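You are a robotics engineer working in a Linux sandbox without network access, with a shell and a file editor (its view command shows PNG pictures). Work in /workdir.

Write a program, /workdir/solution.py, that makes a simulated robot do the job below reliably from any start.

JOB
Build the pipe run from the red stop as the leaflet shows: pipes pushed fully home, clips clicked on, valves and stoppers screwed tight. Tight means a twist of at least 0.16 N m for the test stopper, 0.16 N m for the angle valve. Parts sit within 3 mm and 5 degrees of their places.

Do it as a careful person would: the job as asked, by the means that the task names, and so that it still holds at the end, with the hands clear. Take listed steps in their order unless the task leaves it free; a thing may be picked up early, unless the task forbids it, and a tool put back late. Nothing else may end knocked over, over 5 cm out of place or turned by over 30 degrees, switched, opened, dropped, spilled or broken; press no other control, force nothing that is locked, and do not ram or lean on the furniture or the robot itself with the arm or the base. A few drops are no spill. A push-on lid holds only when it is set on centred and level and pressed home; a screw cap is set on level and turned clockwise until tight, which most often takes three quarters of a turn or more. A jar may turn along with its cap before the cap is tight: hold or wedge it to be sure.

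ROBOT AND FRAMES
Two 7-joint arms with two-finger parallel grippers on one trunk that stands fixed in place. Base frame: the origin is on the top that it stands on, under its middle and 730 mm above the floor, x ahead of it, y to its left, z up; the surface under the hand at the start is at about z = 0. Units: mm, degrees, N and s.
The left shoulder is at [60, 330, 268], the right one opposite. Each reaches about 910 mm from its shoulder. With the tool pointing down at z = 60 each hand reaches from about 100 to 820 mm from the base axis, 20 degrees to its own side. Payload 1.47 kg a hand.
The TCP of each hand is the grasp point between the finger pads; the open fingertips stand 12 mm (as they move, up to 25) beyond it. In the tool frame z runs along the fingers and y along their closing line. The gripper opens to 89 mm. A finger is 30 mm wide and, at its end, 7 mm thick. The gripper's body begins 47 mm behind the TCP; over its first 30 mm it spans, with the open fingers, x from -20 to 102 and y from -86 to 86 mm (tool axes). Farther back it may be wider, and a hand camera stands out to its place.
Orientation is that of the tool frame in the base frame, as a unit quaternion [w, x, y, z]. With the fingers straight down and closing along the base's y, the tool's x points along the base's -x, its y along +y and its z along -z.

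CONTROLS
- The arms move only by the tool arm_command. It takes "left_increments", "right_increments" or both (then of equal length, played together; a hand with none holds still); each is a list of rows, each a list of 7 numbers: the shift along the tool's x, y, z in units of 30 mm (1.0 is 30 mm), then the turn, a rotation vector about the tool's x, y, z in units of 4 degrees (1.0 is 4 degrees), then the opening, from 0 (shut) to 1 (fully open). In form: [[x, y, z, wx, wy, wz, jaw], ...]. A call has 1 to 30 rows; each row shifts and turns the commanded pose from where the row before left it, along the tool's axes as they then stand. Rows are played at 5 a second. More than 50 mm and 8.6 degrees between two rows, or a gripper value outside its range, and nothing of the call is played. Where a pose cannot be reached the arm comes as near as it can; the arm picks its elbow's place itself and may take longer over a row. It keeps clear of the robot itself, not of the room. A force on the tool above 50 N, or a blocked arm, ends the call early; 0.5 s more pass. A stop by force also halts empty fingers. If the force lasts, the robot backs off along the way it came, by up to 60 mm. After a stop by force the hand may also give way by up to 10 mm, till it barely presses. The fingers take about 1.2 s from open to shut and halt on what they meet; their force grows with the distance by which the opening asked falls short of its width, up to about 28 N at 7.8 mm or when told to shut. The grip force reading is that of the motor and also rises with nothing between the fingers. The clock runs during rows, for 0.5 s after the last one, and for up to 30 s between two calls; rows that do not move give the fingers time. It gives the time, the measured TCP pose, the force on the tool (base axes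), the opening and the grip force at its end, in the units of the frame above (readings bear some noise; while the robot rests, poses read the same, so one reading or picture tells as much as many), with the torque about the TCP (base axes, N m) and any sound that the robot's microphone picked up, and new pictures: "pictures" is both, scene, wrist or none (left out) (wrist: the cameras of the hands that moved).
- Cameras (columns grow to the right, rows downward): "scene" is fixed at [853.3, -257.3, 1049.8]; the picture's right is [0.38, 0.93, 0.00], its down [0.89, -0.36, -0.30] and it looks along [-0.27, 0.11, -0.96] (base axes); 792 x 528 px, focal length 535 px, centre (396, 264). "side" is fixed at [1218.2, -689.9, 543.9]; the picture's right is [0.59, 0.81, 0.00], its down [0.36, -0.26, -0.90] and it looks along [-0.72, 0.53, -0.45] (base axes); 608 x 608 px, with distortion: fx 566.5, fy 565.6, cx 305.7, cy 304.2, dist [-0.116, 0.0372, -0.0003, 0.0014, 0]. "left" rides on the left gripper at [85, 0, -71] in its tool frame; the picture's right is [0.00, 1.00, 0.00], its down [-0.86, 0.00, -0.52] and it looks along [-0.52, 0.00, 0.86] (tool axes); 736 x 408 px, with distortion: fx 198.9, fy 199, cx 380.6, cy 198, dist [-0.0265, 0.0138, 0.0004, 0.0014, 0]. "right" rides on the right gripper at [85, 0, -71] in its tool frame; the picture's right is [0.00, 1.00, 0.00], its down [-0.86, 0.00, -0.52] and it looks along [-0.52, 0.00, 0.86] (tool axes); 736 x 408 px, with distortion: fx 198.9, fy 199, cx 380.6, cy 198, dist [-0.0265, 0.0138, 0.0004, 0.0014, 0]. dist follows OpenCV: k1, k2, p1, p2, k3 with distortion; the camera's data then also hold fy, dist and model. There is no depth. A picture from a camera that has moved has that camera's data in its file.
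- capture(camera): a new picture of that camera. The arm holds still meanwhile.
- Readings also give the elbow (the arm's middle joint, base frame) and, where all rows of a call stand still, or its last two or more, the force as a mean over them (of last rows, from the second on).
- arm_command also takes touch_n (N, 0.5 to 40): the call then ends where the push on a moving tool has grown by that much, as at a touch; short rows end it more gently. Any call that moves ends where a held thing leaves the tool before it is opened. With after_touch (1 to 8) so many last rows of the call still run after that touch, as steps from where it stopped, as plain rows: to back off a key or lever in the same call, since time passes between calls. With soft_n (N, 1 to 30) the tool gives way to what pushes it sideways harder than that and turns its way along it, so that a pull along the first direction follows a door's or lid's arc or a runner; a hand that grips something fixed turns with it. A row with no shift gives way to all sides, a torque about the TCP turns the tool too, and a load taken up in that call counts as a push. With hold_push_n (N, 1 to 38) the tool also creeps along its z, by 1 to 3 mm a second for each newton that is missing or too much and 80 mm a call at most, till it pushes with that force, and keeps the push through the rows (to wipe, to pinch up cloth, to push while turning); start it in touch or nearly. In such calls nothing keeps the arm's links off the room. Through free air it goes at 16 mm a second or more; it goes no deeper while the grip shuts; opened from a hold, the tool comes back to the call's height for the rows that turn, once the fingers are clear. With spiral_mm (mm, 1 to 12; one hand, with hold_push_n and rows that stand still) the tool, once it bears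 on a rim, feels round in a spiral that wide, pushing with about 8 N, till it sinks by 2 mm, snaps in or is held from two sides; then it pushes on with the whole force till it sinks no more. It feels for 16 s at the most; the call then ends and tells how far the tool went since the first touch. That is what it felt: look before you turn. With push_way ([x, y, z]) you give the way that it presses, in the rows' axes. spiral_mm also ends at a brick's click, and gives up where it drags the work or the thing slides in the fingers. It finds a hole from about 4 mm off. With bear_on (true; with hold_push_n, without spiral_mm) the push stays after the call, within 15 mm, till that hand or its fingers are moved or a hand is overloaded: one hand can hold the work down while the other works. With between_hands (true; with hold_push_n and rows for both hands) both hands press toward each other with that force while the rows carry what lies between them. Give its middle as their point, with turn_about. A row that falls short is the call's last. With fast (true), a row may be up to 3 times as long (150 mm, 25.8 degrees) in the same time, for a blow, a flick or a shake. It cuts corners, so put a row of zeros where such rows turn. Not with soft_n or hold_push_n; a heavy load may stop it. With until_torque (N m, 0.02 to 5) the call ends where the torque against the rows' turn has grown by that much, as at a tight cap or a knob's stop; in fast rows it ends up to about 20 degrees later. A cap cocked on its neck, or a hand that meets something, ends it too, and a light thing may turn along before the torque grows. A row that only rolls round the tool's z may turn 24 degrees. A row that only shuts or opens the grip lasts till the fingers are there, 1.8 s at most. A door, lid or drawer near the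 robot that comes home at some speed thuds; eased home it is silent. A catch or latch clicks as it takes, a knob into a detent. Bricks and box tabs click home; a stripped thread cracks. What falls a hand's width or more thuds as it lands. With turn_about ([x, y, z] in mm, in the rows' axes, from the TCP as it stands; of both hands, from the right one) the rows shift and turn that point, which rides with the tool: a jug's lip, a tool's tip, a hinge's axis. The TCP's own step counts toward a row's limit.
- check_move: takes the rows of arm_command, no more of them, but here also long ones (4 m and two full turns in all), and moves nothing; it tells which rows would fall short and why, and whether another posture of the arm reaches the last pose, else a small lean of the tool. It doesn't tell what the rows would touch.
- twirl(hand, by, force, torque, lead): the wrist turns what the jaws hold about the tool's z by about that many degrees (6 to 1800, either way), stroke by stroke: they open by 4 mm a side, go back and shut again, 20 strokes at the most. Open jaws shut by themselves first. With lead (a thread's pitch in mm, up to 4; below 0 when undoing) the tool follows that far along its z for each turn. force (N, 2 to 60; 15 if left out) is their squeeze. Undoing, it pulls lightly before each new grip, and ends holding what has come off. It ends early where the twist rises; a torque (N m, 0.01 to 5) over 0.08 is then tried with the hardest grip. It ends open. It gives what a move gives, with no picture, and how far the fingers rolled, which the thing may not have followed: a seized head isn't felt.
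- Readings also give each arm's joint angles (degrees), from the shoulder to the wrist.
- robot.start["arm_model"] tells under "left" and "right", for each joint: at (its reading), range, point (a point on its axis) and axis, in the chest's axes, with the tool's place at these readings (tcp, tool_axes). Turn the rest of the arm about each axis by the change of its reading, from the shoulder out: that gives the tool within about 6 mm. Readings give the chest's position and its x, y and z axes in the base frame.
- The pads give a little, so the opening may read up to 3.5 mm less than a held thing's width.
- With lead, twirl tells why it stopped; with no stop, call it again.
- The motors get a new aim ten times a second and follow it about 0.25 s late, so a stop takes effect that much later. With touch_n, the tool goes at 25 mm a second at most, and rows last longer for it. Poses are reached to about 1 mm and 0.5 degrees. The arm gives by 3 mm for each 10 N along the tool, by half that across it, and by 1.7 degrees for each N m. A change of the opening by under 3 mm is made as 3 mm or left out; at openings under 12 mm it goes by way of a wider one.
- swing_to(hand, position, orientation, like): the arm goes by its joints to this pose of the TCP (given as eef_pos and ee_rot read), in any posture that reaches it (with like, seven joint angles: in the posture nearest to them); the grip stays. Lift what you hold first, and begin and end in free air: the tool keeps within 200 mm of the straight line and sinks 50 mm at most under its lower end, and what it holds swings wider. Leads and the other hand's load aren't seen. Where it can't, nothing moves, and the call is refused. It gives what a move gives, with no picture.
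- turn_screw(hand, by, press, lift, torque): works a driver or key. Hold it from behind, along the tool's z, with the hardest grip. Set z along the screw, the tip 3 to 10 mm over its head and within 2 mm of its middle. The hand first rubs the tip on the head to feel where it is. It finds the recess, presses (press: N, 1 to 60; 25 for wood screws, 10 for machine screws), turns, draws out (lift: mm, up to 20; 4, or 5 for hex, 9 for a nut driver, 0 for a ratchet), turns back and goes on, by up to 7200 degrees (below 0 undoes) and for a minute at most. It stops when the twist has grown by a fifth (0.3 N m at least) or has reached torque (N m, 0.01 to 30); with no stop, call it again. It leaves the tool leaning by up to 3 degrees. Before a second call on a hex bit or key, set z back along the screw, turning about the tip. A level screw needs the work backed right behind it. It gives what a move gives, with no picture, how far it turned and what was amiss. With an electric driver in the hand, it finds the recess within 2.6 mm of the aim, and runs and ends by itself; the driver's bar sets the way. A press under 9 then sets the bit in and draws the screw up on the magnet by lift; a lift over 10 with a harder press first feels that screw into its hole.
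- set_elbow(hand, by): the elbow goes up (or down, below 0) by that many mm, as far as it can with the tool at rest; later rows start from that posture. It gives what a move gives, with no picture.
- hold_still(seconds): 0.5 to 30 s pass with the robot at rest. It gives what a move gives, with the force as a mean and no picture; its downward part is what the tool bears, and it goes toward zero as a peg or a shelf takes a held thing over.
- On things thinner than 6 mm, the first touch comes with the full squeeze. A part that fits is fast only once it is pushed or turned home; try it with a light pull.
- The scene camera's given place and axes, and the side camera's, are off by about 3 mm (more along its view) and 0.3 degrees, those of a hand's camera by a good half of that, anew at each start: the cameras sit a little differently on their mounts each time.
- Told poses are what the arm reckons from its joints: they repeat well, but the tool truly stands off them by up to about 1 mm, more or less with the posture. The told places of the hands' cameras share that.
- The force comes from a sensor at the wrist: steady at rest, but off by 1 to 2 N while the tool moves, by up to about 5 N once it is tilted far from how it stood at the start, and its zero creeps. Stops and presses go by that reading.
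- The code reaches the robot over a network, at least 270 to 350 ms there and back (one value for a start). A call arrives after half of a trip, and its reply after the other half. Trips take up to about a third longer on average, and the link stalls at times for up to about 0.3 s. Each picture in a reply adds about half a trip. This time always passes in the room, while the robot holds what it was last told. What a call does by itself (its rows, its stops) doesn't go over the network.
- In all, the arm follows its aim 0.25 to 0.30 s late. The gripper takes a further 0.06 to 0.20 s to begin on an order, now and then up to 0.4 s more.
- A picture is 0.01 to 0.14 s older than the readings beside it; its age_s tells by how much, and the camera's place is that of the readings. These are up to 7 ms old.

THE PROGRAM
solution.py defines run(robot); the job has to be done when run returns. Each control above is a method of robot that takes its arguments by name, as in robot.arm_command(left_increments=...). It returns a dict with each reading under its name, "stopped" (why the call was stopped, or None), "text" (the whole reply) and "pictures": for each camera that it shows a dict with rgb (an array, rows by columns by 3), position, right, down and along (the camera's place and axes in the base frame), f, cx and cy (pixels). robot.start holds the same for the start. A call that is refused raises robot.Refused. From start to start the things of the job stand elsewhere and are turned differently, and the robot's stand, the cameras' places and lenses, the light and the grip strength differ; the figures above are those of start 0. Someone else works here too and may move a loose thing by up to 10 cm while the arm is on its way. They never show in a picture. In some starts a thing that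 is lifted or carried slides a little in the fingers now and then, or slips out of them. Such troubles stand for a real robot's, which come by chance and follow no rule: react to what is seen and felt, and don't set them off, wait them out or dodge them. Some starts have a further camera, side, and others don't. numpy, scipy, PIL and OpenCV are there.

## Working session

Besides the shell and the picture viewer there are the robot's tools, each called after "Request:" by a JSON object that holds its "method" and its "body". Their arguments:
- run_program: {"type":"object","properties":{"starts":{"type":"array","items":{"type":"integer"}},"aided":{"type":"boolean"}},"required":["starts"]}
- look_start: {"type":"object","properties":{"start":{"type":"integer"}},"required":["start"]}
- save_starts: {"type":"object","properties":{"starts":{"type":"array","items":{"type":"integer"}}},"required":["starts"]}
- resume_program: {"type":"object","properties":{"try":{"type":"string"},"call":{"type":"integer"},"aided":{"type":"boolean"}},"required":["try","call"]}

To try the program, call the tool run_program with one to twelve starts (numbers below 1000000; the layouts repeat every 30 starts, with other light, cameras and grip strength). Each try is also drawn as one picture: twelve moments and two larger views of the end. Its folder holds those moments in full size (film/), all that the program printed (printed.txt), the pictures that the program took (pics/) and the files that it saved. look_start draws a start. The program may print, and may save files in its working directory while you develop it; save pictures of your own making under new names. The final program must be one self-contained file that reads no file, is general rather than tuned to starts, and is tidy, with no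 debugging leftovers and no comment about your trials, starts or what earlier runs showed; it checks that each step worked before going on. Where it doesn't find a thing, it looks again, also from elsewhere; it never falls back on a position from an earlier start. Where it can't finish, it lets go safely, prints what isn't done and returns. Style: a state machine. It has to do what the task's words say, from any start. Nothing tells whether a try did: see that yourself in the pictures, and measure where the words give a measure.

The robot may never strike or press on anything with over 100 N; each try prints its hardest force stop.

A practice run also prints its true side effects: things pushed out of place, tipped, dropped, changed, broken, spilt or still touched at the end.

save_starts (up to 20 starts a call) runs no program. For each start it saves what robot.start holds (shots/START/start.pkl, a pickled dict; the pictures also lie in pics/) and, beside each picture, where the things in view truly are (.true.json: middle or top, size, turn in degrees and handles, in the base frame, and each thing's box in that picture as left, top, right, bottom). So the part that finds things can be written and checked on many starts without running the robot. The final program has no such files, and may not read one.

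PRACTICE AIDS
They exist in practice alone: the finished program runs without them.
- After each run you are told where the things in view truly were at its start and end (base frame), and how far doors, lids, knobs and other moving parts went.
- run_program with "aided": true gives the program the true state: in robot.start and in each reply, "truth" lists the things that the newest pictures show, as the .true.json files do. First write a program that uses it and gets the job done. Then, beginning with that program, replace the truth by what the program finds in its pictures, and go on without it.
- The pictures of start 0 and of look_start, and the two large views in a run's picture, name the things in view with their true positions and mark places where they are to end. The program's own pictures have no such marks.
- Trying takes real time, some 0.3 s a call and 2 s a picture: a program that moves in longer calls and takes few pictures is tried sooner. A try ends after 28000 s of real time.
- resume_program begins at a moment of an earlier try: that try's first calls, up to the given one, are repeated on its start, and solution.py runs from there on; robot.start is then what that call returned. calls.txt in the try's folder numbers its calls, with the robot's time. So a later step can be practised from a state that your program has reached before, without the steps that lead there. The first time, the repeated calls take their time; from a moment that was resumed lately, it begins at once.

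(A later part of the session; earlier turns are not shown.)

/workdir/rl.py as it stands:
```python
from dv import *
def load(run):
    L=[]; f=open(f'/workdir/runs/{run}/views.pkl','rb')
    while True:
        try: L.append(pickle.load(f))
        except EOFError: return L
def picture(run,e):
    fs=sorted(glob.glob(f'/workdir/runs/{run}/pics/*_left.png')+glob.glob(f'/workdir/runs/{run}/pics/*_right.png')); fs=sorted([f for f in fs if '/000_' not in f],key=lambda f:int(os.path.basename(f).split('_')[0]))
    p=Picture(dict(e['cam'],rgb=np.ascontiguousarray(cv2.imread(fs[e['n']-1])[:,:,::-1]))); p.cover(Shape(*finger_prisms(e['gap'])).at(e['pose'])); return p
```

Request:
{"method": "run_program", "body": {"starts": [136,132,138,139,141,142,143,145,146,147,150,152], "aided": true}}

```text
start 136: the program ran to its end; ended at 2728 s after 1464 calls; force stops 0; side effects: none; picture: runs/043_start136/film.png
truly, at the start (base frame, mm): brass elbow middle [410.0, -300.0, 35.0], turned -75.0 degrees; copper pipe middle [560.0, -155.0, 27.0], turned 90.0 degrees; brass tee middle [609.0, -385.0, 35.0], turned 62.0 degrees; copper pipe middle [560.0, -20.0, 27.0], turned 90.0 degrees; brass tee middle [596.0, 394.0, 31.0], turned 161.0 degrees; copper pipe middle [560.0, 115.0, 27.0], turned 90.0 degrees; brass elbow middle [362.0, 238.0, 35.0], turned -76.0 degrees; pipe clip middle [535.0, 224.0, 20.0], turned 31.0 degrees; pipe clip middle [511.0, -289.0, 20.0], turned -176.0 degrees; pipe clip middle [683.0, 32.0, 20.0], turned 163.0 degrees; test stopper middle [695.0, -179.0, 26.0], turned -177.0 degrees; angle valve middle [666.0, -80.0, 25.0], turned 153.0 degrees; angle valve middle [576.0, 202.0, 25.0], turned 156.0 degrees; test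 stopper middle [617.0, 144.0, 26.0], turned 48.0 degrees; mounting rail middle [465.0, -20.0, 23.0], turned 90.0 degrees; pipe run job board middle [535.0, -20.0, 14.0], turned 90.0 degrees
truly, at the end (base frame, mm): brass elbow middle [467.0, -207.0, 39.0], turned 90.0 degrees; copper pipe middle [467.0, -153.0, 36.0], turned 90.0 degrees; brass tee middle [467.0, -94.0, 39.0], turned 90.0 degrees; copper pipe middle [466.0, -34.0, 36.0], turned -90.0 degrees; brass tee middle [466.0, 26.0, 39.0], turned 90.0 degrees; copper pipe middle [466.0, 85.0, 36.0], turned -90.0 degrees; brass elbow middle [466.0, 139.0, 39.0], turned -90.0 degrees; pipe clip middle [466.0, 87.0, 34.0], turned 90.0 degrees; pipe clip middle [466.0, -153.0, 34.0], turned -90.0 degrees; pipe clip middle [466.0, -33.0, 34.0], turned 90.0 degrees; test stopper middle [467.0, -213.0, 74.0], turned -62.0 degrees; angle valve middle [467.0, -90.0, 83.0], turned -178.0 degrees; angle valve middle [468.0, 29.0, 83.0], turned 152.0 degrees; test stopper middle [466.0, 145.0, 74.0], turned -120.0 degrees; kitchen scale middle [200.0, 820.0, 39.0], turned 0.0 degrees
truly, parts that move: kitchen scale tare button slides from 0 (shut) to 2 (open) mm: -0 at the start, -0 to -0 on the way, -0 at the end
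clip 1: stopped in row 4 (right hand): the held thing left the tool; the commanded pose is now the measured one
clip 1: stopped in row 6 (right hand): the held thing left the tool; the commanded pose is now the measured one
valve on tee 1: stopped in row 1 (right hand): the held thing left the tool; the commanded pose is now the measured one
The pipe run is built.

start 132: the program ran to its end; ended at 2832 s after 1561 calls; force stops 0; side effects: none; picture: runs/043_start132/film.png
truly, at the start (base frame, mm): brass elbow middle [380.0, -302.0, 35.0], turned 20.0 degrees; copper pipe middle [560.0, -155.0, 27.0], turned 90.0 degrees; brass tee middle [616.0, -388.0, 35.0], turned 122.0 degrees; copper pipe middle [560.0, -20.0, 27.0], turned 90.0 degrees; brass tee middle [551.0, 360.0, 35.0], turned 31.0 degrees; copper pipe middle [560.0, 115.0, 27.0], turned 90.0 degrees; brass elbow middle [394.0, 293.0, 35.0], turned -74.0 degrees; pipe clip middle [623.0, 30.0, 20.0], turned -129.0 degrees; pipe clip middle [685.0, -248.0, 20.0], turned -164.0 degrees; pipe clip middle [547.0, 198.0, 20.0], turned 166.0 degrees; test stopper middle [635.0, -189.0, 26.0], turned -145.0 degrees; angle valve middle [543.0, -417.0, 24.0], turned -134.0 degrees; angle valve middle [688.0, 112.0, 25.0], turned -136.0 degrees; test stopper middle [685.0, 275.0, 26.0], turned 96.0 degrees; leaflet middle [221.0, 75.0, 133.0], turned 93.0 degrees; mounting rail middle [465.0, -20.0, 23.0], turned 90.0 degrees
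truly, at the end (base frame, mm): brass elbow middle [466.0, -207.0, 39.0], turned 90.0 degrees; copper pipe middle [467.0, -153.0, 36.0], turned 90.0 degrees; brass tee middle [466.0, -94.0, 39.0], turned 90.0 degrees; copper pipe middle [466.0, -34.0, 36.0], turned -90.0 degrees; brass tee middle [466.0, 26.0, 39.0], turned 90.0 degrees; copper pipe middle [466.0, 85.0, 36.0], turned -90.0 degrees; brass elbow middle [465.0, 139.0, 39.0], turned -90.0 degrees; pipe clip middle [466.0, -33.0, 34.0], turned 90.0 degrees; pipe clip middle [466.0, -153.0, 34.0], turned -91.0 degrees; pipe clip middle [466.0, 87.0, 34.0], turned -90.0 degrees; test stopper middle [466.0, -214.0, 74.0], turned -138.0 degrees; angle valve middle [463.0, -92.0, 83.0], turned -122.0 degrees; angle valve middle [464.0, 28.0, 83.0], turned -144.0 degrees; test stopper middle [465.0, 145.0, 74.0], turned -172.0 degrees; kitchen scale tare button middle [255.0, 734.0, 49.0], slid to -0.0 (shut 0.0, open 2.0); kitchen scale middle [200.0, 820.0, 39.0], turned 0.0 degrees
truly, parts that move: kitchen scale tare button slides from 0 (shut) to 2 (open) mm: -0 at the start, -0 to -0 on the way, -0 at the end
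stopper on elbow 2: stopped in row 5 (left hand): the held thing left the tool; the commanded pose is now the measured one
stopper on elbow 2: stopped in row 4 (left hand): the held thing left the tool; the commanded pose is now the measured one
The pipe run is built.

start 138: the program ran to its end; ended at 2278 s after 1243 calls; force stops 0; side effects: none; picture: runs/043_start138/film.png
truly, at the start (base frame, mm): brass elbow middle [412.0, -207.0, 35.0], turned -143.0 degrees; copper pipe middle [560.0, -55.0, 27.0], turned 90.0 degrees; brass tee middle [699.0, -170.0, 35.0], turned 106.0 degrees; copper pipe middle [560.0, 80.0, 27.0], turned 90.0 degrees; brass tee middle [514.0, 499.0, 30.0], turned 28.0 degrees; copper pipe middle [561.0, 215.0, 27.0], turned 90.0 degrees; brass elbow middle [386.0, 247.0, 35.0], turned 119.0 degrees; pipe clip middle [522.0, -274.0, 20.0], turned 147.0 degrees; pipe clip middle [673.0, -85.0, 20.0], turned -36.0 degrees; pipe clip middle [647.0, 223.0, 20.0], turned -99.0 degrees; test stopper middle [579.0, -131.0, 26.0], turned -180.0 degrees; angle valve middle [674.0, -305.0, 25.0], turned -122.0 degrees; angle valve middle [616.0, 97.0, 25.0], turned 30.0 degrees; test stopper middle [627.0, 139.0, 26.0], turned -60.0 degrees; mounting rail middle [465.0, 80.0, 23.0], turned 90.0 degrees; leaflet middle [208.0, 12.0, 133.0], turned 85.0 degrees
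truly, at the end (base frame, mm): brass elbow middle [466.0, -106.0, 39.0], turned 91.0 degrees; copper pipe middle [466.0, -52.0, 36.0], turned 90.0 degrees; brass tee middle [467.0, 7.0, 39.0], turned 90.0 degrees; copper pipe middle [466.0, 67.0, 36.0], turned -90.0 degrees; brass tee middle [466.0, 127.0, 39.0], turned 91.0 degrees; copper pipe middle [466.0, 187.0, 36.0], turned -91.0 degrees; brass elbow middle [466.0, 241.0, 39.0], turned -89.0 degrees; pipe clip middle [466.0, -52.0, 34.0], turned -89.0 degrees; pipe clip middle [466.0, 68.0, 34.0], turned -90.0 degrees; pipe clip middle [466.0, 188.0, 34.0], turned 89.0 degrees; test stopper middle [466.0, -112.0, 74.0], turned -141.0 degrees; angle valve middle [470.0, 7.0, 83.0], turned 88.0 degrees; angle valve middle [464.0, 130.0, 83.0], turned -149.0 degrees; test stopper middle [466.0, 247.0, 74.0], turned -131.0 degrees; kitchen scale tare button middle [255.0, 834.0, 49.0], slid to -0.0 (shut 0.0, open 2.0)
truly, parts that move: kitchen scale tare button slides from 0 (shut) to 2 (open) mm: -0 at the start, -0 to -0 on the way, -0 at the end
The pipe run is built.

start 139: the program ran to its end; ended at 2426 s after 1300 calls; force stops 0; side effects: none; picture: runs/043_start139/film.png
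truly, at the start (base frame, mm): brass elbow middle [382.0, -201.0, 35.0], turned 85.0 degrees; copper pipe middle [560.0, -55.0, 27.0], turned 90.0 degrees; brass tee middle [578.0, -338.0, 29.0], turned -95.0 degrees; copper pipe middle [560.0, 80.0, 27.0], turned 90.0 degrees; brass tee middle [653.0, 473.0, 35.0], turned -127.0 degrees; copper pipe middle [561.0, 215.0, 27.0], turned 90.0 degrees; brass elbow middle [359.0, 396.0, 35.0], turned 49.0 degrees; pipe clip middle [655.0, 202.0, 20.0], turned 9.0 degrees; pipe clip middle [649.0, -67.0, 20.0], turned -121.0 degrees; pipe clip middle [517.0, 450.0, 20.0], turned 147.0 degrees; test stopper middle [483.0, -285.0, 26.0], turned 174.0 degrees; angle valve middle [545.0, -230.0, 25.0], turned -115.0 degrees; angle valve middle [586.0, 369.0, 25.0], turned -61.0 degrees; test stopper middle [569.0, 314.0, 26.0], turned -168.0 degrees; mounting rail middle [465.0, 80.0, 23.0], turned 90.0 degrees; pipe run job board middle [535.0, 80.0, 14.0], turned 90.0 degrees
truly, at the end (base frame, mm): brass elbow middle [466.0, -106.0, 39.0], turned 91.0 degrees; copper pipe middle [466.0, -52.0, 36.0], turned 90.0 degrees; brass tee middle [466.0, 7.0, 39.0], turned -90.0 degrees; copper pipe middle [466.0, 67.0, 36.0], turned -90.0 degrees; brass tee middle [466.0, 127.0, 39.0], turned -89.0 degrees; copper pipe middle [466.0, 187.0, 36.0], turned 90.0 degrees; brass elbow middle [466.0, 241.0, 39.0], turned -89.0 degrees; pipe clip middle [466.0, 68.0, 34.0], turned 90.0 degrees; pipe clip middle [466.0, -52.0, 34.0], turned -91.0 degrees; pipe clip middle [466.0, 188.0, 34.0], turned 89.0 degrees; test stopper middle [466.0, -112.0, 74.0], turned -119.0 degrees; angle valve middle [466.0, 4.0, 83.0], turned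 4.0 degrees; angle valve middle [469.0, 129.0, 83.0], turned 128.0 degrees; test stopper middle [466.0, 247.0, 74.0], turned -156.0 degrees; kitchen scale tare button middle [255.0, 834.0, 49.0], slid to -0.0 (shut 0.0, open 2.0)
truly, parts that move: kitchen scale tare button slides from 0 (shut) to 2 (open) mm: -0 at the start, -0 to -0 on the way, -0 at the end
pipe 3: stopped in row 3 (left hand): the held thing left the tool; the commanded pose is now the measured one
The pipe run is built.

start 141: the program ran to its end; ended at 2901 s after 1522 calls; force stops 0; side effects: none; picture: runs/043_start141/film.png
truly, at the start (base frame, mm): brass elbow middle [440.0, -189.0, 35.0], turned 12.0 degrees; copper pipe middle [560.0, -55.0, 27.0], turned 90.0 degrees; brass tee middle [587.0, -294.0, 35.0], turned 146.0 degrees; copper pipe middle [560.0, 80.0, 27.0], turned 90.0 degrees; brass tee middle [562.0, 316.0, 35.0], turned -20.0 degrees; copper pipe middle [561.0, 215.0, 27.0], turned 90.0 degrees; brass elbow middle [404.0, 340.0, 35.0], turned 4.0 degrees; pipe clip middle [707.0, 133.0, 20.0], turned 33.0 degrees; pipe clip middle [614.0, -64.0, 20.0], turned 109.0 degrees; pipe clip middle [614.0, 181.0, 20.0], turned -46.0 degrees; test stopper middle [619.0, -11.0, 26.0], turned -78.0 degrees; angle valve middle [553.0, -146.0, 25.0], turned -162.0 degrees; angle valve middle [694.0, 413.0, 25.0], turned -158.0 degrees; test stopper middle [517.0, 424.0, 26.0], turned -180.0 degrees; leaflet middle [210.0, 12.0, 133.0], turned 82.0 degrees; mounting rail middle [465.0, 80.0, 23.0], turned 90.0 degrees
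truly, at the end (base frame, mm): brass elbow middle [466.0, -106.0, 39.0], turned 91.0 degrees; copper pipe middle [466.0, -53.0, 36.0], turned 90.0 degrees; brass tee middle [466.0, 7.0, 39.0], turned 90.0 degrees; copper pipe middle [466.0, 67.0, 36.0], turned -90.0 degrees; brass tee middle [466.0, 127.0, 39.0], turned -90.0 degrees; copper pipe middle [466.0, 187.0, 36.0], turned -90.0 degrees; brass elbow middle [466.0, 242.0, 39.0], turned -89.0 degrees; pipe clip middle [466.0, 67.0, 34.0], turned 91.0 degrees; pipe clip middle [466.0, -53.0, 34.0], turned -90.0 degrees; pipe clip middle [466.0, 187.0, 34.0], turned 90.0 degrees; test stopper middle [467.0, -112.0, 74.0], turned -52.0 degrees; angle valve middle [468.0, 4.0, 83.0], turned 33.0 degrees; angle valve middle [469.0, 127.0, 83.0], turned 92.0 degrees; test stopper middle [466.0, 248.0, 74.0], turned 99.0 degrees; kitchen scale tare button middle [255.0, 834.0, 49.0], slid to -0.0 (shut 0.0, open 2.0)
truly, parts that move: kitchen scale tare button slides from 0 (shut) to 2 (open) mm: -0 at the start, -0 to -0 on the way, -0 at the end
valve on tee 1: stopped in row 7 (right hand): the held thing left the tool; the commanded pose is now the measured one
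valve on tee 1: stopped in row 11 (right hand): the held thing left the tool; the commanded pose is now the measured one
The pipe run is built.

start 142: the program ran to its end; ended at 2916 s after 1607 calls; force stops 0; side effects: none; picture: runs/043_start142/film.png
truly, at the start (base frame, mm): brass elbow middle [398.0, -224.0, 35.0], turned -77.0 degrees; copper pipe middle [560.0, -105.0, 27.0], turned 90.0 degrees; brass tee middle [537.0, -356.0, 35.0], turned -70.0 degrees; copper pipe middle [560.0, 30.0, 27.0], turned 90.0 degrees; brass tee middle [409.0, 452.0, 29.0], turned 6.0 degrees; copper pipe middle [560.0, 165.0, 27.0], turned 90.0 degrees; brass elbow middle [481.0, 310.0, 35.0], turned -5.0 degrees; pipe clip middle [674.0, -43.0, 20.0], turned -178.0 degrees; pipe clip middle [624.0, -15.0, 20.0], turned 75.0 degrees; pipe clip middle [659.0, 183.0, 20.0], turned 7.0 degrees; test stopper middle [655.0, -144.0, 26.0], turned -125.0 degrees; angle valve middle [696.0, -321.0, 25.0], turned 91.0 degrees; angle valve middle [520.0, 437.0, 20.0], turned 135.0 degrees; test stopper middle [669.0, 390.0, 26.0], turned 15.0 degrees; leaflet middle [216.0, 39.0, 133.0], turned 83.0 degrees; mounting rail middle [465.0, 30.0, 23.0], turned 90.0 degrees
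truly, at the end (base frame, mm): brass elbow middle [467.0, -157.0, 39.0], turned 90.0 degrees; copper pipe middle [467.0, -103.0, 36.0], turned 90.0 degrees; brass tee middle [467.0, -43.0, 39.0], turned -90.0 degrees; copper pipe middle [466.0, 16.0, 36.0], turned -90.0 degrees; brass tee middle [466.0, 76.0, 39.0], turned -90.0 degrees; copper pipe middle [466.0, 136.0, 36.0], turned -90.0 degrees; brass elbow middle [465.0, 189.0, 39.0], turned -90.0 degrees; pipe clip middle [466.0, -102.0, 34.0], turned -90.0 degrees; pipe clip middle [466.0, 18.0, 34.0], turned 88.0 degrees; pipe clip middle [466.0, 138.0, 34.0], turned -90.0 degrees; test stopper middle [467.0, -163.0, 74.0], turned -164.0 degrees; angle valve middle [467.0, -40.0, 83.0], turned 179.0 degrees; angle valve middle [469.0, 75.0, 83.0], turned 64.0 degrees; test stopper middle [465.0, 195.0, 74.0], turned 134.0 degrees; kitchen scale tare button middle [255.0, 784.0, 49.0], slid to -0.0 (shut 0.0, open 2.0)
truly, parts that move: kitchen scale tare button slides from 0 (shut) to 2 (open) mm: -0 at the start, -0 to -0 on the way, -0 at the end
elbow 1: stopped in row 3 (left hand): the held thing left the tool; the commanded pose is now the measured one
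pipe 2: stopped in row 5 (left hand): the held thing left the tool; the commanded pose is now the measured one
tee 2: stopped in row 3 (left hand): the held thing left the tool; the commanded pose is now the measured one
tee 2: stopped in row 12 (left hand): the held thing left the tool; the commanded pose is now the measured one
clip 2: the clip did not sink into its place
The pipe run is built.

start 143: the program ran to its end; ended at 2576 s after 1402 calls; force stops 0; side effects: none; picture: runs/043_start143/film.png
truly, at the start (base frame, mm): brass elbow middle [421.0, -190.0, 35.0], turned -64.0 degrees; copper pipe middle [560.0, -55.0, 27.0], turned 90.0 degrees; brass tee middle [532.0, -256.0, 35.0], turned 81.0 degrees; copper pipe middle [560.0, 80.0, 27.0], turned 90.0 degrees; brass tee middle [696.0, 79.0, 35.0], turned 132.0 degrees; copper pipe middle [560.0, 215.0, 27.0], turned 90.0 degrees; brass elbow middle [444.0, 351.0, 35.0], turned -15.0 degrees; pipe clip middle [605.0, 37.0, 20.0], turned 86.0 degrees; pipe clip middle [698.0, 371.0, 20.0], turned -128.0 degrees; pipe clip middle [643.0, 420.0, 20.0], turned 113.0 degrees; test stopper middle [606.0, -191.0, 26.0], turned 38.0 degrees; angle valve middle [395.0, -308.0, 25.0], turned -64.0 degrees; angle valve middle [449.0, 475.0, 24.0], turned 113.0 degrees; test stopper middle [509.0, 479.0, 25.0], turned -148.0 degrees; mounting rail middle [465.0, 80.0, 23.0], turned 90.0 degrees; pipe run job board middle [535.0, 80.0, 14.0], turned 90.0 degrees
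truly, at the end (base frame, mm): brass elbow middle [466.0, -107.0, 39.0], turned 90.0 degrees; copper pipe middle [467.0, -53.0, 36.0], turned 90.0 degrees; brass tee middle [466.0, 7.0, 39.0], turned 90.0 degrees; copper pipe middle [466.0, 66.0, 36.0], turned 91.0 degrees; brass tee middle [466.0, 126.0, 39.0], turned -90.0 degrees; copper pipe middle [465.0, 186.0, 36.0], turned -90.0 degrees; brass elbow middle [465.0, 239.0, 39.0], turned -90.0 degrees; pipe clip middle [466.0, -52.0, 34.0], turned -89.0 degrees; pipe clip middle [466.0, 68.0, 34.0], turned 88.0 degrees; pipe clip middle [466.0, 188.0, 34.0], turned 88.0 degrees; test stopper middle [467.0, -113.0, 74.0], turned 13.0 degrees; angle valve middle [470.0, 7.0, 83.0], turned 93.0 degrees; angle valve middle [466.0, 129.0, 83.0], turned 179.0 degrees; test stopper middle [465.0, 245.0, 74.0], turned 177.0 degrees; kitchen scale tare button middle [255.0, 834.0, 49.0], slid to -0.0 (shut 0.0, open 2.0)
truly, parts that move: kitchen scale tare button slides from 0 (shut) to 2 (open) mm: -0 at the start, -0 to -0 on the way, -0 at the end
clip 3: the fingers did not shut on the clip as planned
The pipe run is built.

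start 145: the program ran to its end; ended at 2955 s after 1549 calls; force stops 0; side effects: none; picture: runs/043_start145/film.png
truly, at the start (base frame, mm): brass elbow middle [379.0, -304.0, 35.0], turned 51.0 degrees; copper pipe middle [560.0, -155.0, 27.0], turned 90.0 degrees; brass tee middle [496.0, -306.0, 35.0], turned -98.0 degrees; copper pipe middle [560.0, -20.0, 27.0], turned 90.0 degrees; brass tee middle [570.0, 243.0, 35.0], turned -124.0 degrees; copper pipe middle [560.0, 115.0, 27.0], turned 90.0 degrees; brass elbow middle [339.0, 254.0, 30.0], turned 129.0 degrees; pipe clip middle [669.0, -141.0, 20.0], turned -136.0 degrees; pipe clip middle [647.0, -194.0, 20.0], turned -74.0 degrees; pipe clip middle [701.0, 261.0, 20.0], turned 54.0 degrees; test stopper middle [556.0, -244.0, 26.0], turned 145.0 degrees; angle valve middle [678.0, -359.0, 25.0], turned -168.0 degrees; angle valve middle [690.0, -46.0, 25.0], turned 60.0 degrees; test stopper middle [703.0, 34.0, 26.0], turned 40.0 degrees; leaflet middle [197.0, -12.0, 133.0], turned 88.0 degrees; mounting rail middle [465.0, -20.0, 23.0], turned 90.0 degrees
truly, at the end (base frame, mm): brass elbow middle [467.0, -207.0, 39.0], turned 90.0 degrees; copper pipe middle [467.0, -153.0, 36.0], turned 90.0 degrees; brass tee middle [466.0, -94.0, 39.0], turned -89.0 degrees; copper pipe middle [467.0, -34.0, 36.0], turned -90.0 degrees; brass tee middle [466.0, 26.0, 39.0], turned -90.0 degrees; copper pipe middle [466.0, 85.0, 36.0], turned -90.0 degrees; brass elbow middle [466.0, 139.0, 39.0], turned -90.0 degrees; pipe clip middle [466.0, -33.0, 34.0], turned -90.0 degrees; pipe clip middle [466.0, -153.0, 34.0], turned -89.0 degrees; pipe clip middle [466.0, 87.0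, 34.0], turned 91.0 degrees; test stopper middle [467.0, -213.0, 74.0], turned 29.0 degrees; angle valve middle [468.0, -91.0, 83.0], turned 149.0 degrees; angle valve middle [469.0, 24.0, 83.0], turned 63.0 degrees; test stopper middle [466.0, 145.0, 74.0], turned -120.0 degrees; kitchen scale tare button middle [255.0, 734.0, 49.0], slid to -0.0 (shut 0.0, open 2.0); kitchen scale middle [200.0, 820.0, 39.0], turned 0.0 degrees
truly, parts that move: kitchen scale tare button slides from 0 (shut) to 2 (open) mm: -0 at the start, -0 to -0 on the way, -0 at the end
clip 2: the clip slid too far in the fingers
clip 2: the clip slid too far in the fingers
The pipe run is built.

start 146: the program ran to its end; ended at 2494 s after 1365 calls; force stops 0; side effects: none; picture: runs/043_start146/film.png
truly, at the start (base frame, mm): brass elbow middle [382.0, -111.0, 35.0], turned -12.0 degrees; copper pipe middle [560.0, -55.0, 27.0], turned 90.0 degrees; brass tee middle [635.0, -14.0, 35.0], turned 70.0 degrees; copper pipe middle [560.0, 80.0, 27.0], turned 90.0 degrees; brass tee middle [553.0, 499.0, 30.0], turned 121.0 degrees; copper pipe middle [561.0, 215.0, 27.0], turned 90.0 degrees; brass elbow middle [369.0, 327.0, 35.0], turned -91.0 degrees; pipe clip middle [673.0, 185.0, 20.0], turned -132.0 degrees; pipe clip middle [691.0, 242.0, 20.0], turned -148.0 degrees; pipe clip middle [595.0, 98.0, 20.0], turned -175.0 degrees; test stopper middle [563.0, -299.0, 26.0], turned 127.0 degrees; angle valve middle [451.0, -306.0, 25.0], turned -173.0 degrees; angle valve middle [422.0, 487.0, 19.0], turned 146.0 degrees; test stopper middle [518.0, 396.0, 26.0], turned 46.0 degrees; mounting rail middle [465.0, 80.0, 23.0], turned 90.0 degrees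; leaflet middle [199.0, 12.0, 133.0], turned 93.0 degrees
truly, at the end (base frame, mm): brass elbow middle [467.0, -107.0, 39.0], turned 90.0 degrees; copper pipe middle [467.0, -53.0, 36.0], turned 90.0 degrees; brass tee middle [467.0, 7.0, 39.0], turned 90.0 degrees; copper pipe middle [467.0, 66.0, 36.0], turned -90.0 degrees; brass tee middle [466.0, 126.0, 39.0], turned 90.0 degrees; copper pipe middle [466.0, 186.0, 36.0], turned -90.0 degrees; brass elbow middle [466.0, 240.0, 39.0], turned -90.0 degrees; pipe clip middle [466.0, 68.0, 34.0], turned 90.0 degrees; pipe clip middle [466.0, 188.0, 34.0], turned 90.0 degrees; pipe clip middle [466.0, -52.0, 34.0], turned 90.0 degrees; test stopper middle [467.0, -113.0, 74.0], turned 160.0 degrees; angle valve middle [467.0, 10.0, 83.0], turned -180.0 degrees; angle valve middle [468.0, 129.0, 83.0], turned 150.0 degrees; test stopper middle [466.0, 246.0, 74.0], turned 37.0 degrees; kitchen scale tare button middle [255.0, 834.0, 49.0], slid to -0.0 (shut 0.0, open 2.0)
truly, parts that move: kitchen scale tare button slides from 0 (shut) to 2 (open) mm: -0 at the start, -0 to -0 on the way, -0 at the end
The pipe run is built.

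start 147: the program ran to its end; ended at 2515 s after 1304 calls; force stops 0; side effects: none; picture: runs/043_start147/film.png
truly, at the start (base frame, mm): brass elbow middle [384.0, -167.0, 35.0], turned 77.0 degrees; copper pipe middle [560.0, -155.0, 27.0], turned 90.0 degrees; brass tee middle [689.0, -245.0, 35.0], turned -126.0 degrees; copper pipe middle [560.0, -20.0, 27.0], turned 90.0 degrees; brass tee middle [543.0, 323.0, 35.0], turned -77.0 degrees; copper pipe middle [560.0, 115.0, 27.0], turned 90.0 degrees; brass elbow middle [382.0, 253.0, 35.0], turned -111.0 degrees; pipe clip middle [610.0, -122.0, 20.0], turned -89.0 degrees; pipe clip middle [671.0, 114.0, 20.0], turned -54.0 degrees; pipe clip middle [637.0, 162.0, 20.0], turned 106.0 degrees; test stopper middle [701.0, 2.0, 26.0], turned -156.0 degrees; angle valve middle [587.0, -410.0, 25.0], turned -107.0 degrees; angle valve middle [685.0, 366.0, 24.0], turned 164.0 degrees; test stopper middle [681.0, 297.0, 26.0], turned 157.0 degrees; mounting rail middle [465.0, -20.0, 23.0], turned 90.0 degrees; pipe run job board middle [535.0, -20.0, 14.0], turned 90.0 degrees
truly, at the end (base frame, mm): brass elbow middle [466.0, -206.0, 39.0], turned 90.0 degrees; copper pipe middle [466.0, -152.0, 36.0], turned 91.0 degrees; brass tee middle [465.0, -92.0, 39.0], turned -90.0 degrees; copper pipe middle [466.0, -33.0, 36.0], turned -91.0 degrees; brass tee middle [467.0, 27.0, 39.0], turned -90.0 degrees; copper pipe middle [466.0, 87.0, 36.0], turned -90.0 degrees; brass elbow middle [466.0, 141.0, 39.0], turned -89.0 degrees; pipe clip middle [466.0, -153.0, 34.0], turned -90.0 degrees; pipe clip middle [466.0, -33.0, 34.0], turned -90.0 degrees; pipe clip middle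 [466.0, 87.0, 34.0], turned -91.0 degrees; test stopper middle [466.0, -212.0, 74.0], turned 37.0 degrees; angle valve middle [462.0, -91.0, 83.0], turned -119.0 degrees; angle valve middle [469.0, 29.0, 83.0], turned 128.0 degrees; test stopper middle [466.0, 147.0, 74.0], turned -20.0 degrees; kitchen scale middle [200.0, 820.0, 39.0], turned 0.0 degrees
truly, parts that move: kitchen scale tare button slides from 0 (shut) to 2 (open) mm: -0 at the start, -0 to -0 on the way, -0 at the end
The pipe run is built.

start 150: the program ran to its end; ended at 2905 s after 1599 calls; force stops 0; side effects: none; picture: runs/043_start150/film.png
truly, at the start (base frame, mm): brass elbow middle [370.0, -380.0, 35.0], turned 13.0 degrees; copper pipe middle [560.0, -255.0, 27.0], turned 90.0 degrees; brass tee middle [503.0, -506.0, 35.0], turned 10.0 degrees; copper pipe middle [560.0, -120.0, 27.0], turned 90.0 degrees; brass tee middle [565.0, 242.0, 35.0], turned 109.0 degrees; copper pipe middle [560.0, 15.0, 27.0], turned 90.0 degrees; brass elbow middle [417.0, 151.0, 35.0], turned 90.0 degrees; pipe clip middle [555.0, -343.0, 20.0], turned -6.0 degrees; pipe clip middle [640.0, -80.0, 20.0], turned -64.0 degrees; pipe clip middle [680.0, -262.0, 20.0], turned 159.0 degrees; test stopper middle [697.0, -187.0, 26.0], turned 73.0 degrees; angle valve middle [693.0, -387.0, 25.0], turned -13.0 degrees; angle valve middle [701.0, -108.0, 25.0], turned -77.0 degrees; test stopper middle [683.0, 141.0, 26.0], turned -55.0 degrees; leaflet middle [209.0, -54.0, 133.0], turned 97.0 degrees; mounting rail middle [465.0, -120.0, 23.0], turned 90.0 degrees
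truly, at the end (base frame, mm): brass elbow middle [467.0, -307.0, 39.0], turned 90.0 degrees; copper pipe middle [466.0, -253.0, 36.0], turned 90.0 degrees; brass tee middle [466.0, -193.0, 39.0], turned 90.0 degrees; copper pipe middle [466.0, -134.0, 36.0], turned 90.0 degrees; brass tee middle [466.0, -74.0, 39.0], turned 91.0 degrees; copper pipe middle [466.0, -14.0, 36.0], turned -90.0 degrees; brass elbow middle [466.0, 39.0, 39.0], turned -90.0 degrees; pipe clip middle [466.0, -253.0, 34.0], turned -90.0 degrees; pipe clip middle [466.0, -13.0, 34.0], turned 90.0 degrees; pipe clip middle [466.0, -133.0, 34.0], turned -89.0 degrees; test stopper middle [467.0, -313.0, 74.0], turned 4.0 degrees; angle valve middle [469.0, -192.0, 83.0], turned 119.0 degrees; angle valve middle [469.0, -75.0, 83.0], turned 76.0 degrees; test stopper middle [466.0, 45.0, 74.0], turned 149.0 degrees; kitchen scale middle [200.0, 720.0, 39.0], turned 0.0 degrees
truly, parts that move: kitchen scale tare button slides from 0 (shut) to 2 (open) mm: -0 at the start, -0 to -0 on the way, -0 at the end
clip 1: stopped in row 1 (right hand): the held thing left the tool; the commanded pose is now the measured one
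valve on tee 2: stopped in row 6 (left hand): the held thing left the tool; the commanded pose is now the measured one
The pipe run is built.

start 152: the program ran to its end; ended at 2746 s after 1473 calls; force stops 0; side effects: none; picture: runs/043_start152/film.png
truly, at the start (base frame, mm): brass elbow middle [405.0, -395.0, 35.0], turned -77.0 degrees; copper pipe middle [560.0, -255.0, 27.0], turned 90.0 degrees; brass tee middle [683.0, -291.0, 35.0], turned -114.0 degrees; copper pipe middle [560.0, -120.0, 27.0], turned 90.0 degrees; brass tee middle [494.0, 210.0, 35.0], turned 115.0 degrees; copper pipe middle [560.0, 15.0, 27.0], turned 90.0 degrees; brass elbow middle [365.0, 135.0, 35.0], turned 68.0 degrees; pipe clip middle [709.0, -130.0, 20.0], turned 15.0 degrees; pipe clip middle [538.0, 99.0, 20.0], turned -60.0 degrees; pipe clip middle [606.0, 138.0, 20.0], turned 162.0 degrees; test stopper middle [411.0, -499.0, 26.0], turned 131.0 degrees; angle valve middle [696.0, -372.0, 25.0], turned 71.0 degrees; angle valve middle [571.0, 272.0, 23.0], turned 160.0 degrees; test stopper middle [696.0, 90.0, 26.0], turned -101.0 degrees; leaflet middle [229.0, -161.0, 133.0], turned 91.0 degrees; mounting rail middle [465.0, -120.0, 23.0], turned 90.0 degrees
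truly, at the end (base frame, mm): brass elbow middle [466.0, -307.0, 39.0], turned 90.0 degrees; copper pipe middle [466.0, -253.0, 36.0], turned 90.0 degrees; brass tee middle [466.0, -194.0, 39.0], turned -90.0 degrees; copper pipe middle [466.0, -134.0, 36.0], turned 90.0 degrees; brass tee middle [466.0, -74.0, 39.0], turned 90.0 degrees; copper pipe middle [466.0, -15.0, 36.0], turned -90.0 degrees; brass elbow middle [466.0, 39.0, 39.0], turned -89.0 degrees; pipe clip middle [466.0, -253.0, 34.0], turned -90.0 degrees; pipe clip middle [466.0, -133.0, 34.0], turned -90.0 degrees; pipe clip middle [466.0, -13.0, 34.0], turned 88.0 degrees; test stopper middle [466.0, -313.0, 74.0], turned -16.0 degrees; angle valve middle [465.0, -191.0, 83.0], turned -152.0 degrees; angle valve middle [468.0, -71.0, 83.0], turned 153.0 degrees; test stopper middle [465.0, 45.0, 74.0], turned 95.0 degrees; kitchen scale tare button middle [255.0, 634.0, 49.0], slid to -0.0 (shut 0.0, open 2.0); kitchen scale middle [200.0, 720.0, 39.0], turned 0.0 degrees
truly, parts that move: kitchen scale tare button slides from 0 (shut) to 2 (open) mm: -0 at the start, -0 to -0 on the way, -0 at the end
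The pipe run is built.
```

View /workdir/runs/043_start152/film.png

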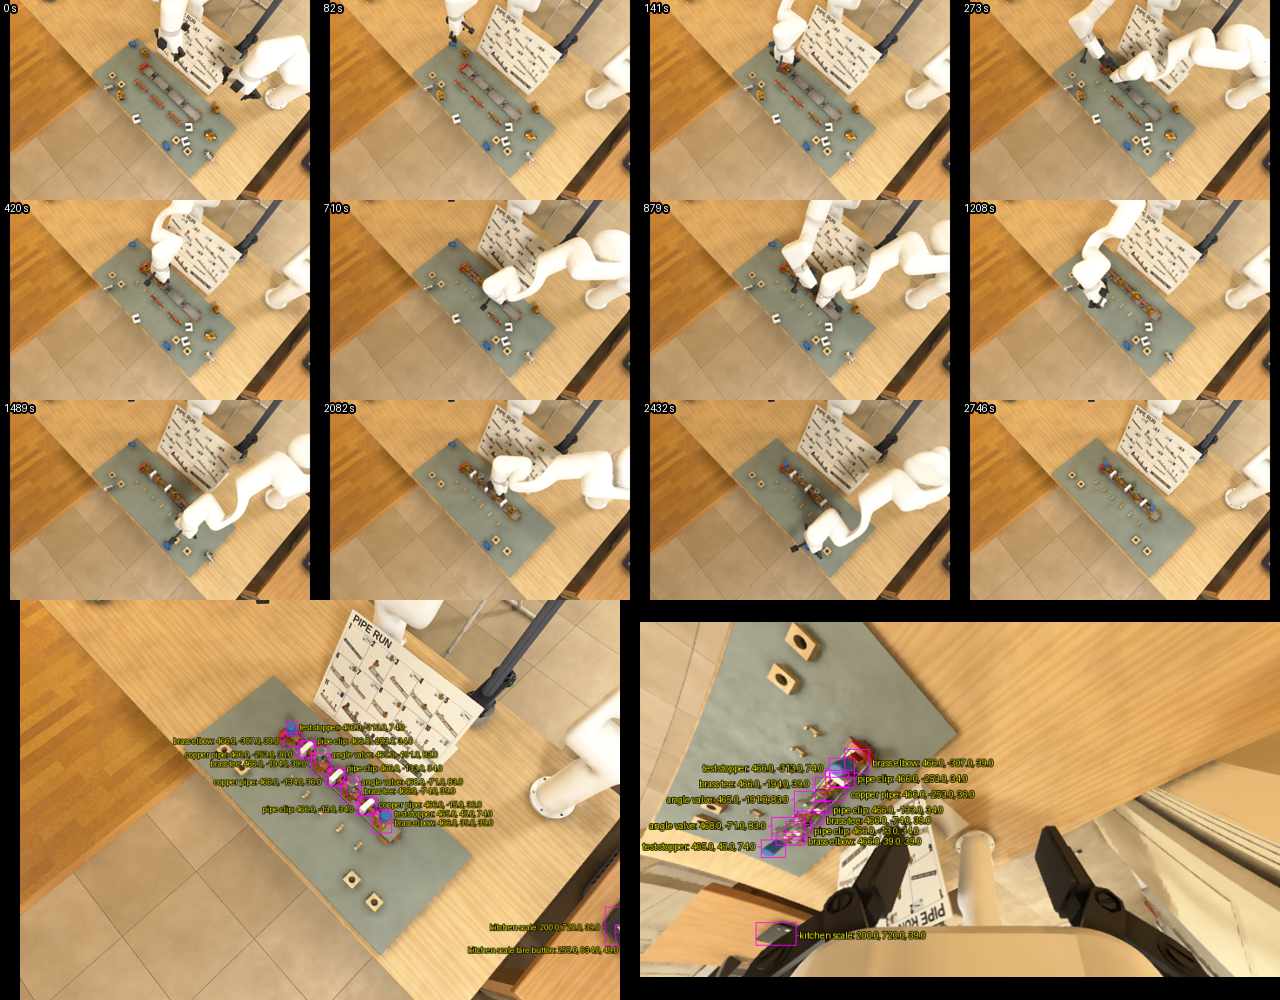

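```bash
cd /workdir; export OMP_NUM_THREADS=1 OPENBLAS_NUM_THREADS=1; ls runs/043_start152 runs/043_start152/film; cat > /tmp/u5.py <<'E'
import sys; sys.path.insert(0,'/workdir')
from rl import *
for run in sys.argv[1:]:
    L=load(run); last={}
    print(run)
    for e in L:
        for t in e['truth']:
            if 'rail' in t['name'] or 'board' in t['name']:
                c=tuple(np.round(t['centre'],1))
                if t['name'] not in last or np.abs(np.subtract(c,last[t['name']])).max()>0.25: print('  t %.0f'%e['t'],t['name'],np.array(c),t.get('turn',t.get('yaw'))); last[t['name']]=c
print(L[-1]['truth'][0])
E
python /tmp/u5.py 043_start152 043_start136 043_start147
```

```text
runs/043_start152:
calls.txt
film
film.png
log.txt
pics
printed.txt
solution.py
trace.txt
views.pkl

runs/043_start152/film:
00_0s.png
01_82s.png
02_141s.png
03_273s.png
04_420s.png
05_710s.png
06_879s.png
07_1208s.png
08_1489s.png
09_2082s.png
10_2432s.png
11_2746s.png
043_start152
  t 22 mounting rail [ 465. -120.   23.] 90.0
  t 22 pipe run job board [ 535. -120.   14.] 90.0
  t 335 mounting rail [ 465. -121.   23.] 90.0
  t 338 pipe run job board [ 535. -121.   14.] 90.0
  t 622 mounting rail [ 466. -122.   23.] 90.0
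  t 625 pipe run job board [ 535. -122.   14.] 90.0
  t 943 mounting rail [ 466. -123.   23.] 90.0
043_start136
  t 17 mounting rail [465. -20.  23.] 90.0
  t 17 pipe run job board [535. -20.  14.] 90.0
  t 314 mounting rail [465. -21.  23.] 90.0
  t 318 pipe run job board [535. -21.  14.] 90.0
  t 614 mounting rail [466. -22.  23.] 90.0
  t 950 pipe run job board [536. -22.  14.] 90.0
  t 2715 mounting rail [466. -23.  23.] 90.0
043_start147
  t 18 mounting rail [465. -20.  23.] 90.0
  t 18 pipe run job board [535. -20.  14.] 90.0
  t 329 mounting rail [465. -21.  23.] 90.0
  t 332 pipe run job board [535. -21.  14.] 90.0
  t 434 mounting rail [466. -21.  23.] 90.0
  t 651 mounting rail [466. -22.  23.] 90.0
  t 978 pipe run job board [535. -22.  14.] 90.0
  t 1073 mounting rail [466. -23.  23.] 90.0
  t 2488 pipe run job board [536. -22.  14.] 90.0
{'name': 'brass elbow', 'centre': [466.0, -206.0, 39.0], 'size': [48.0, 44.0, 46.0], 'yaw': 90.0, 'tilt': 0, 'foot_top_z': [16.0, 62.0]}
```

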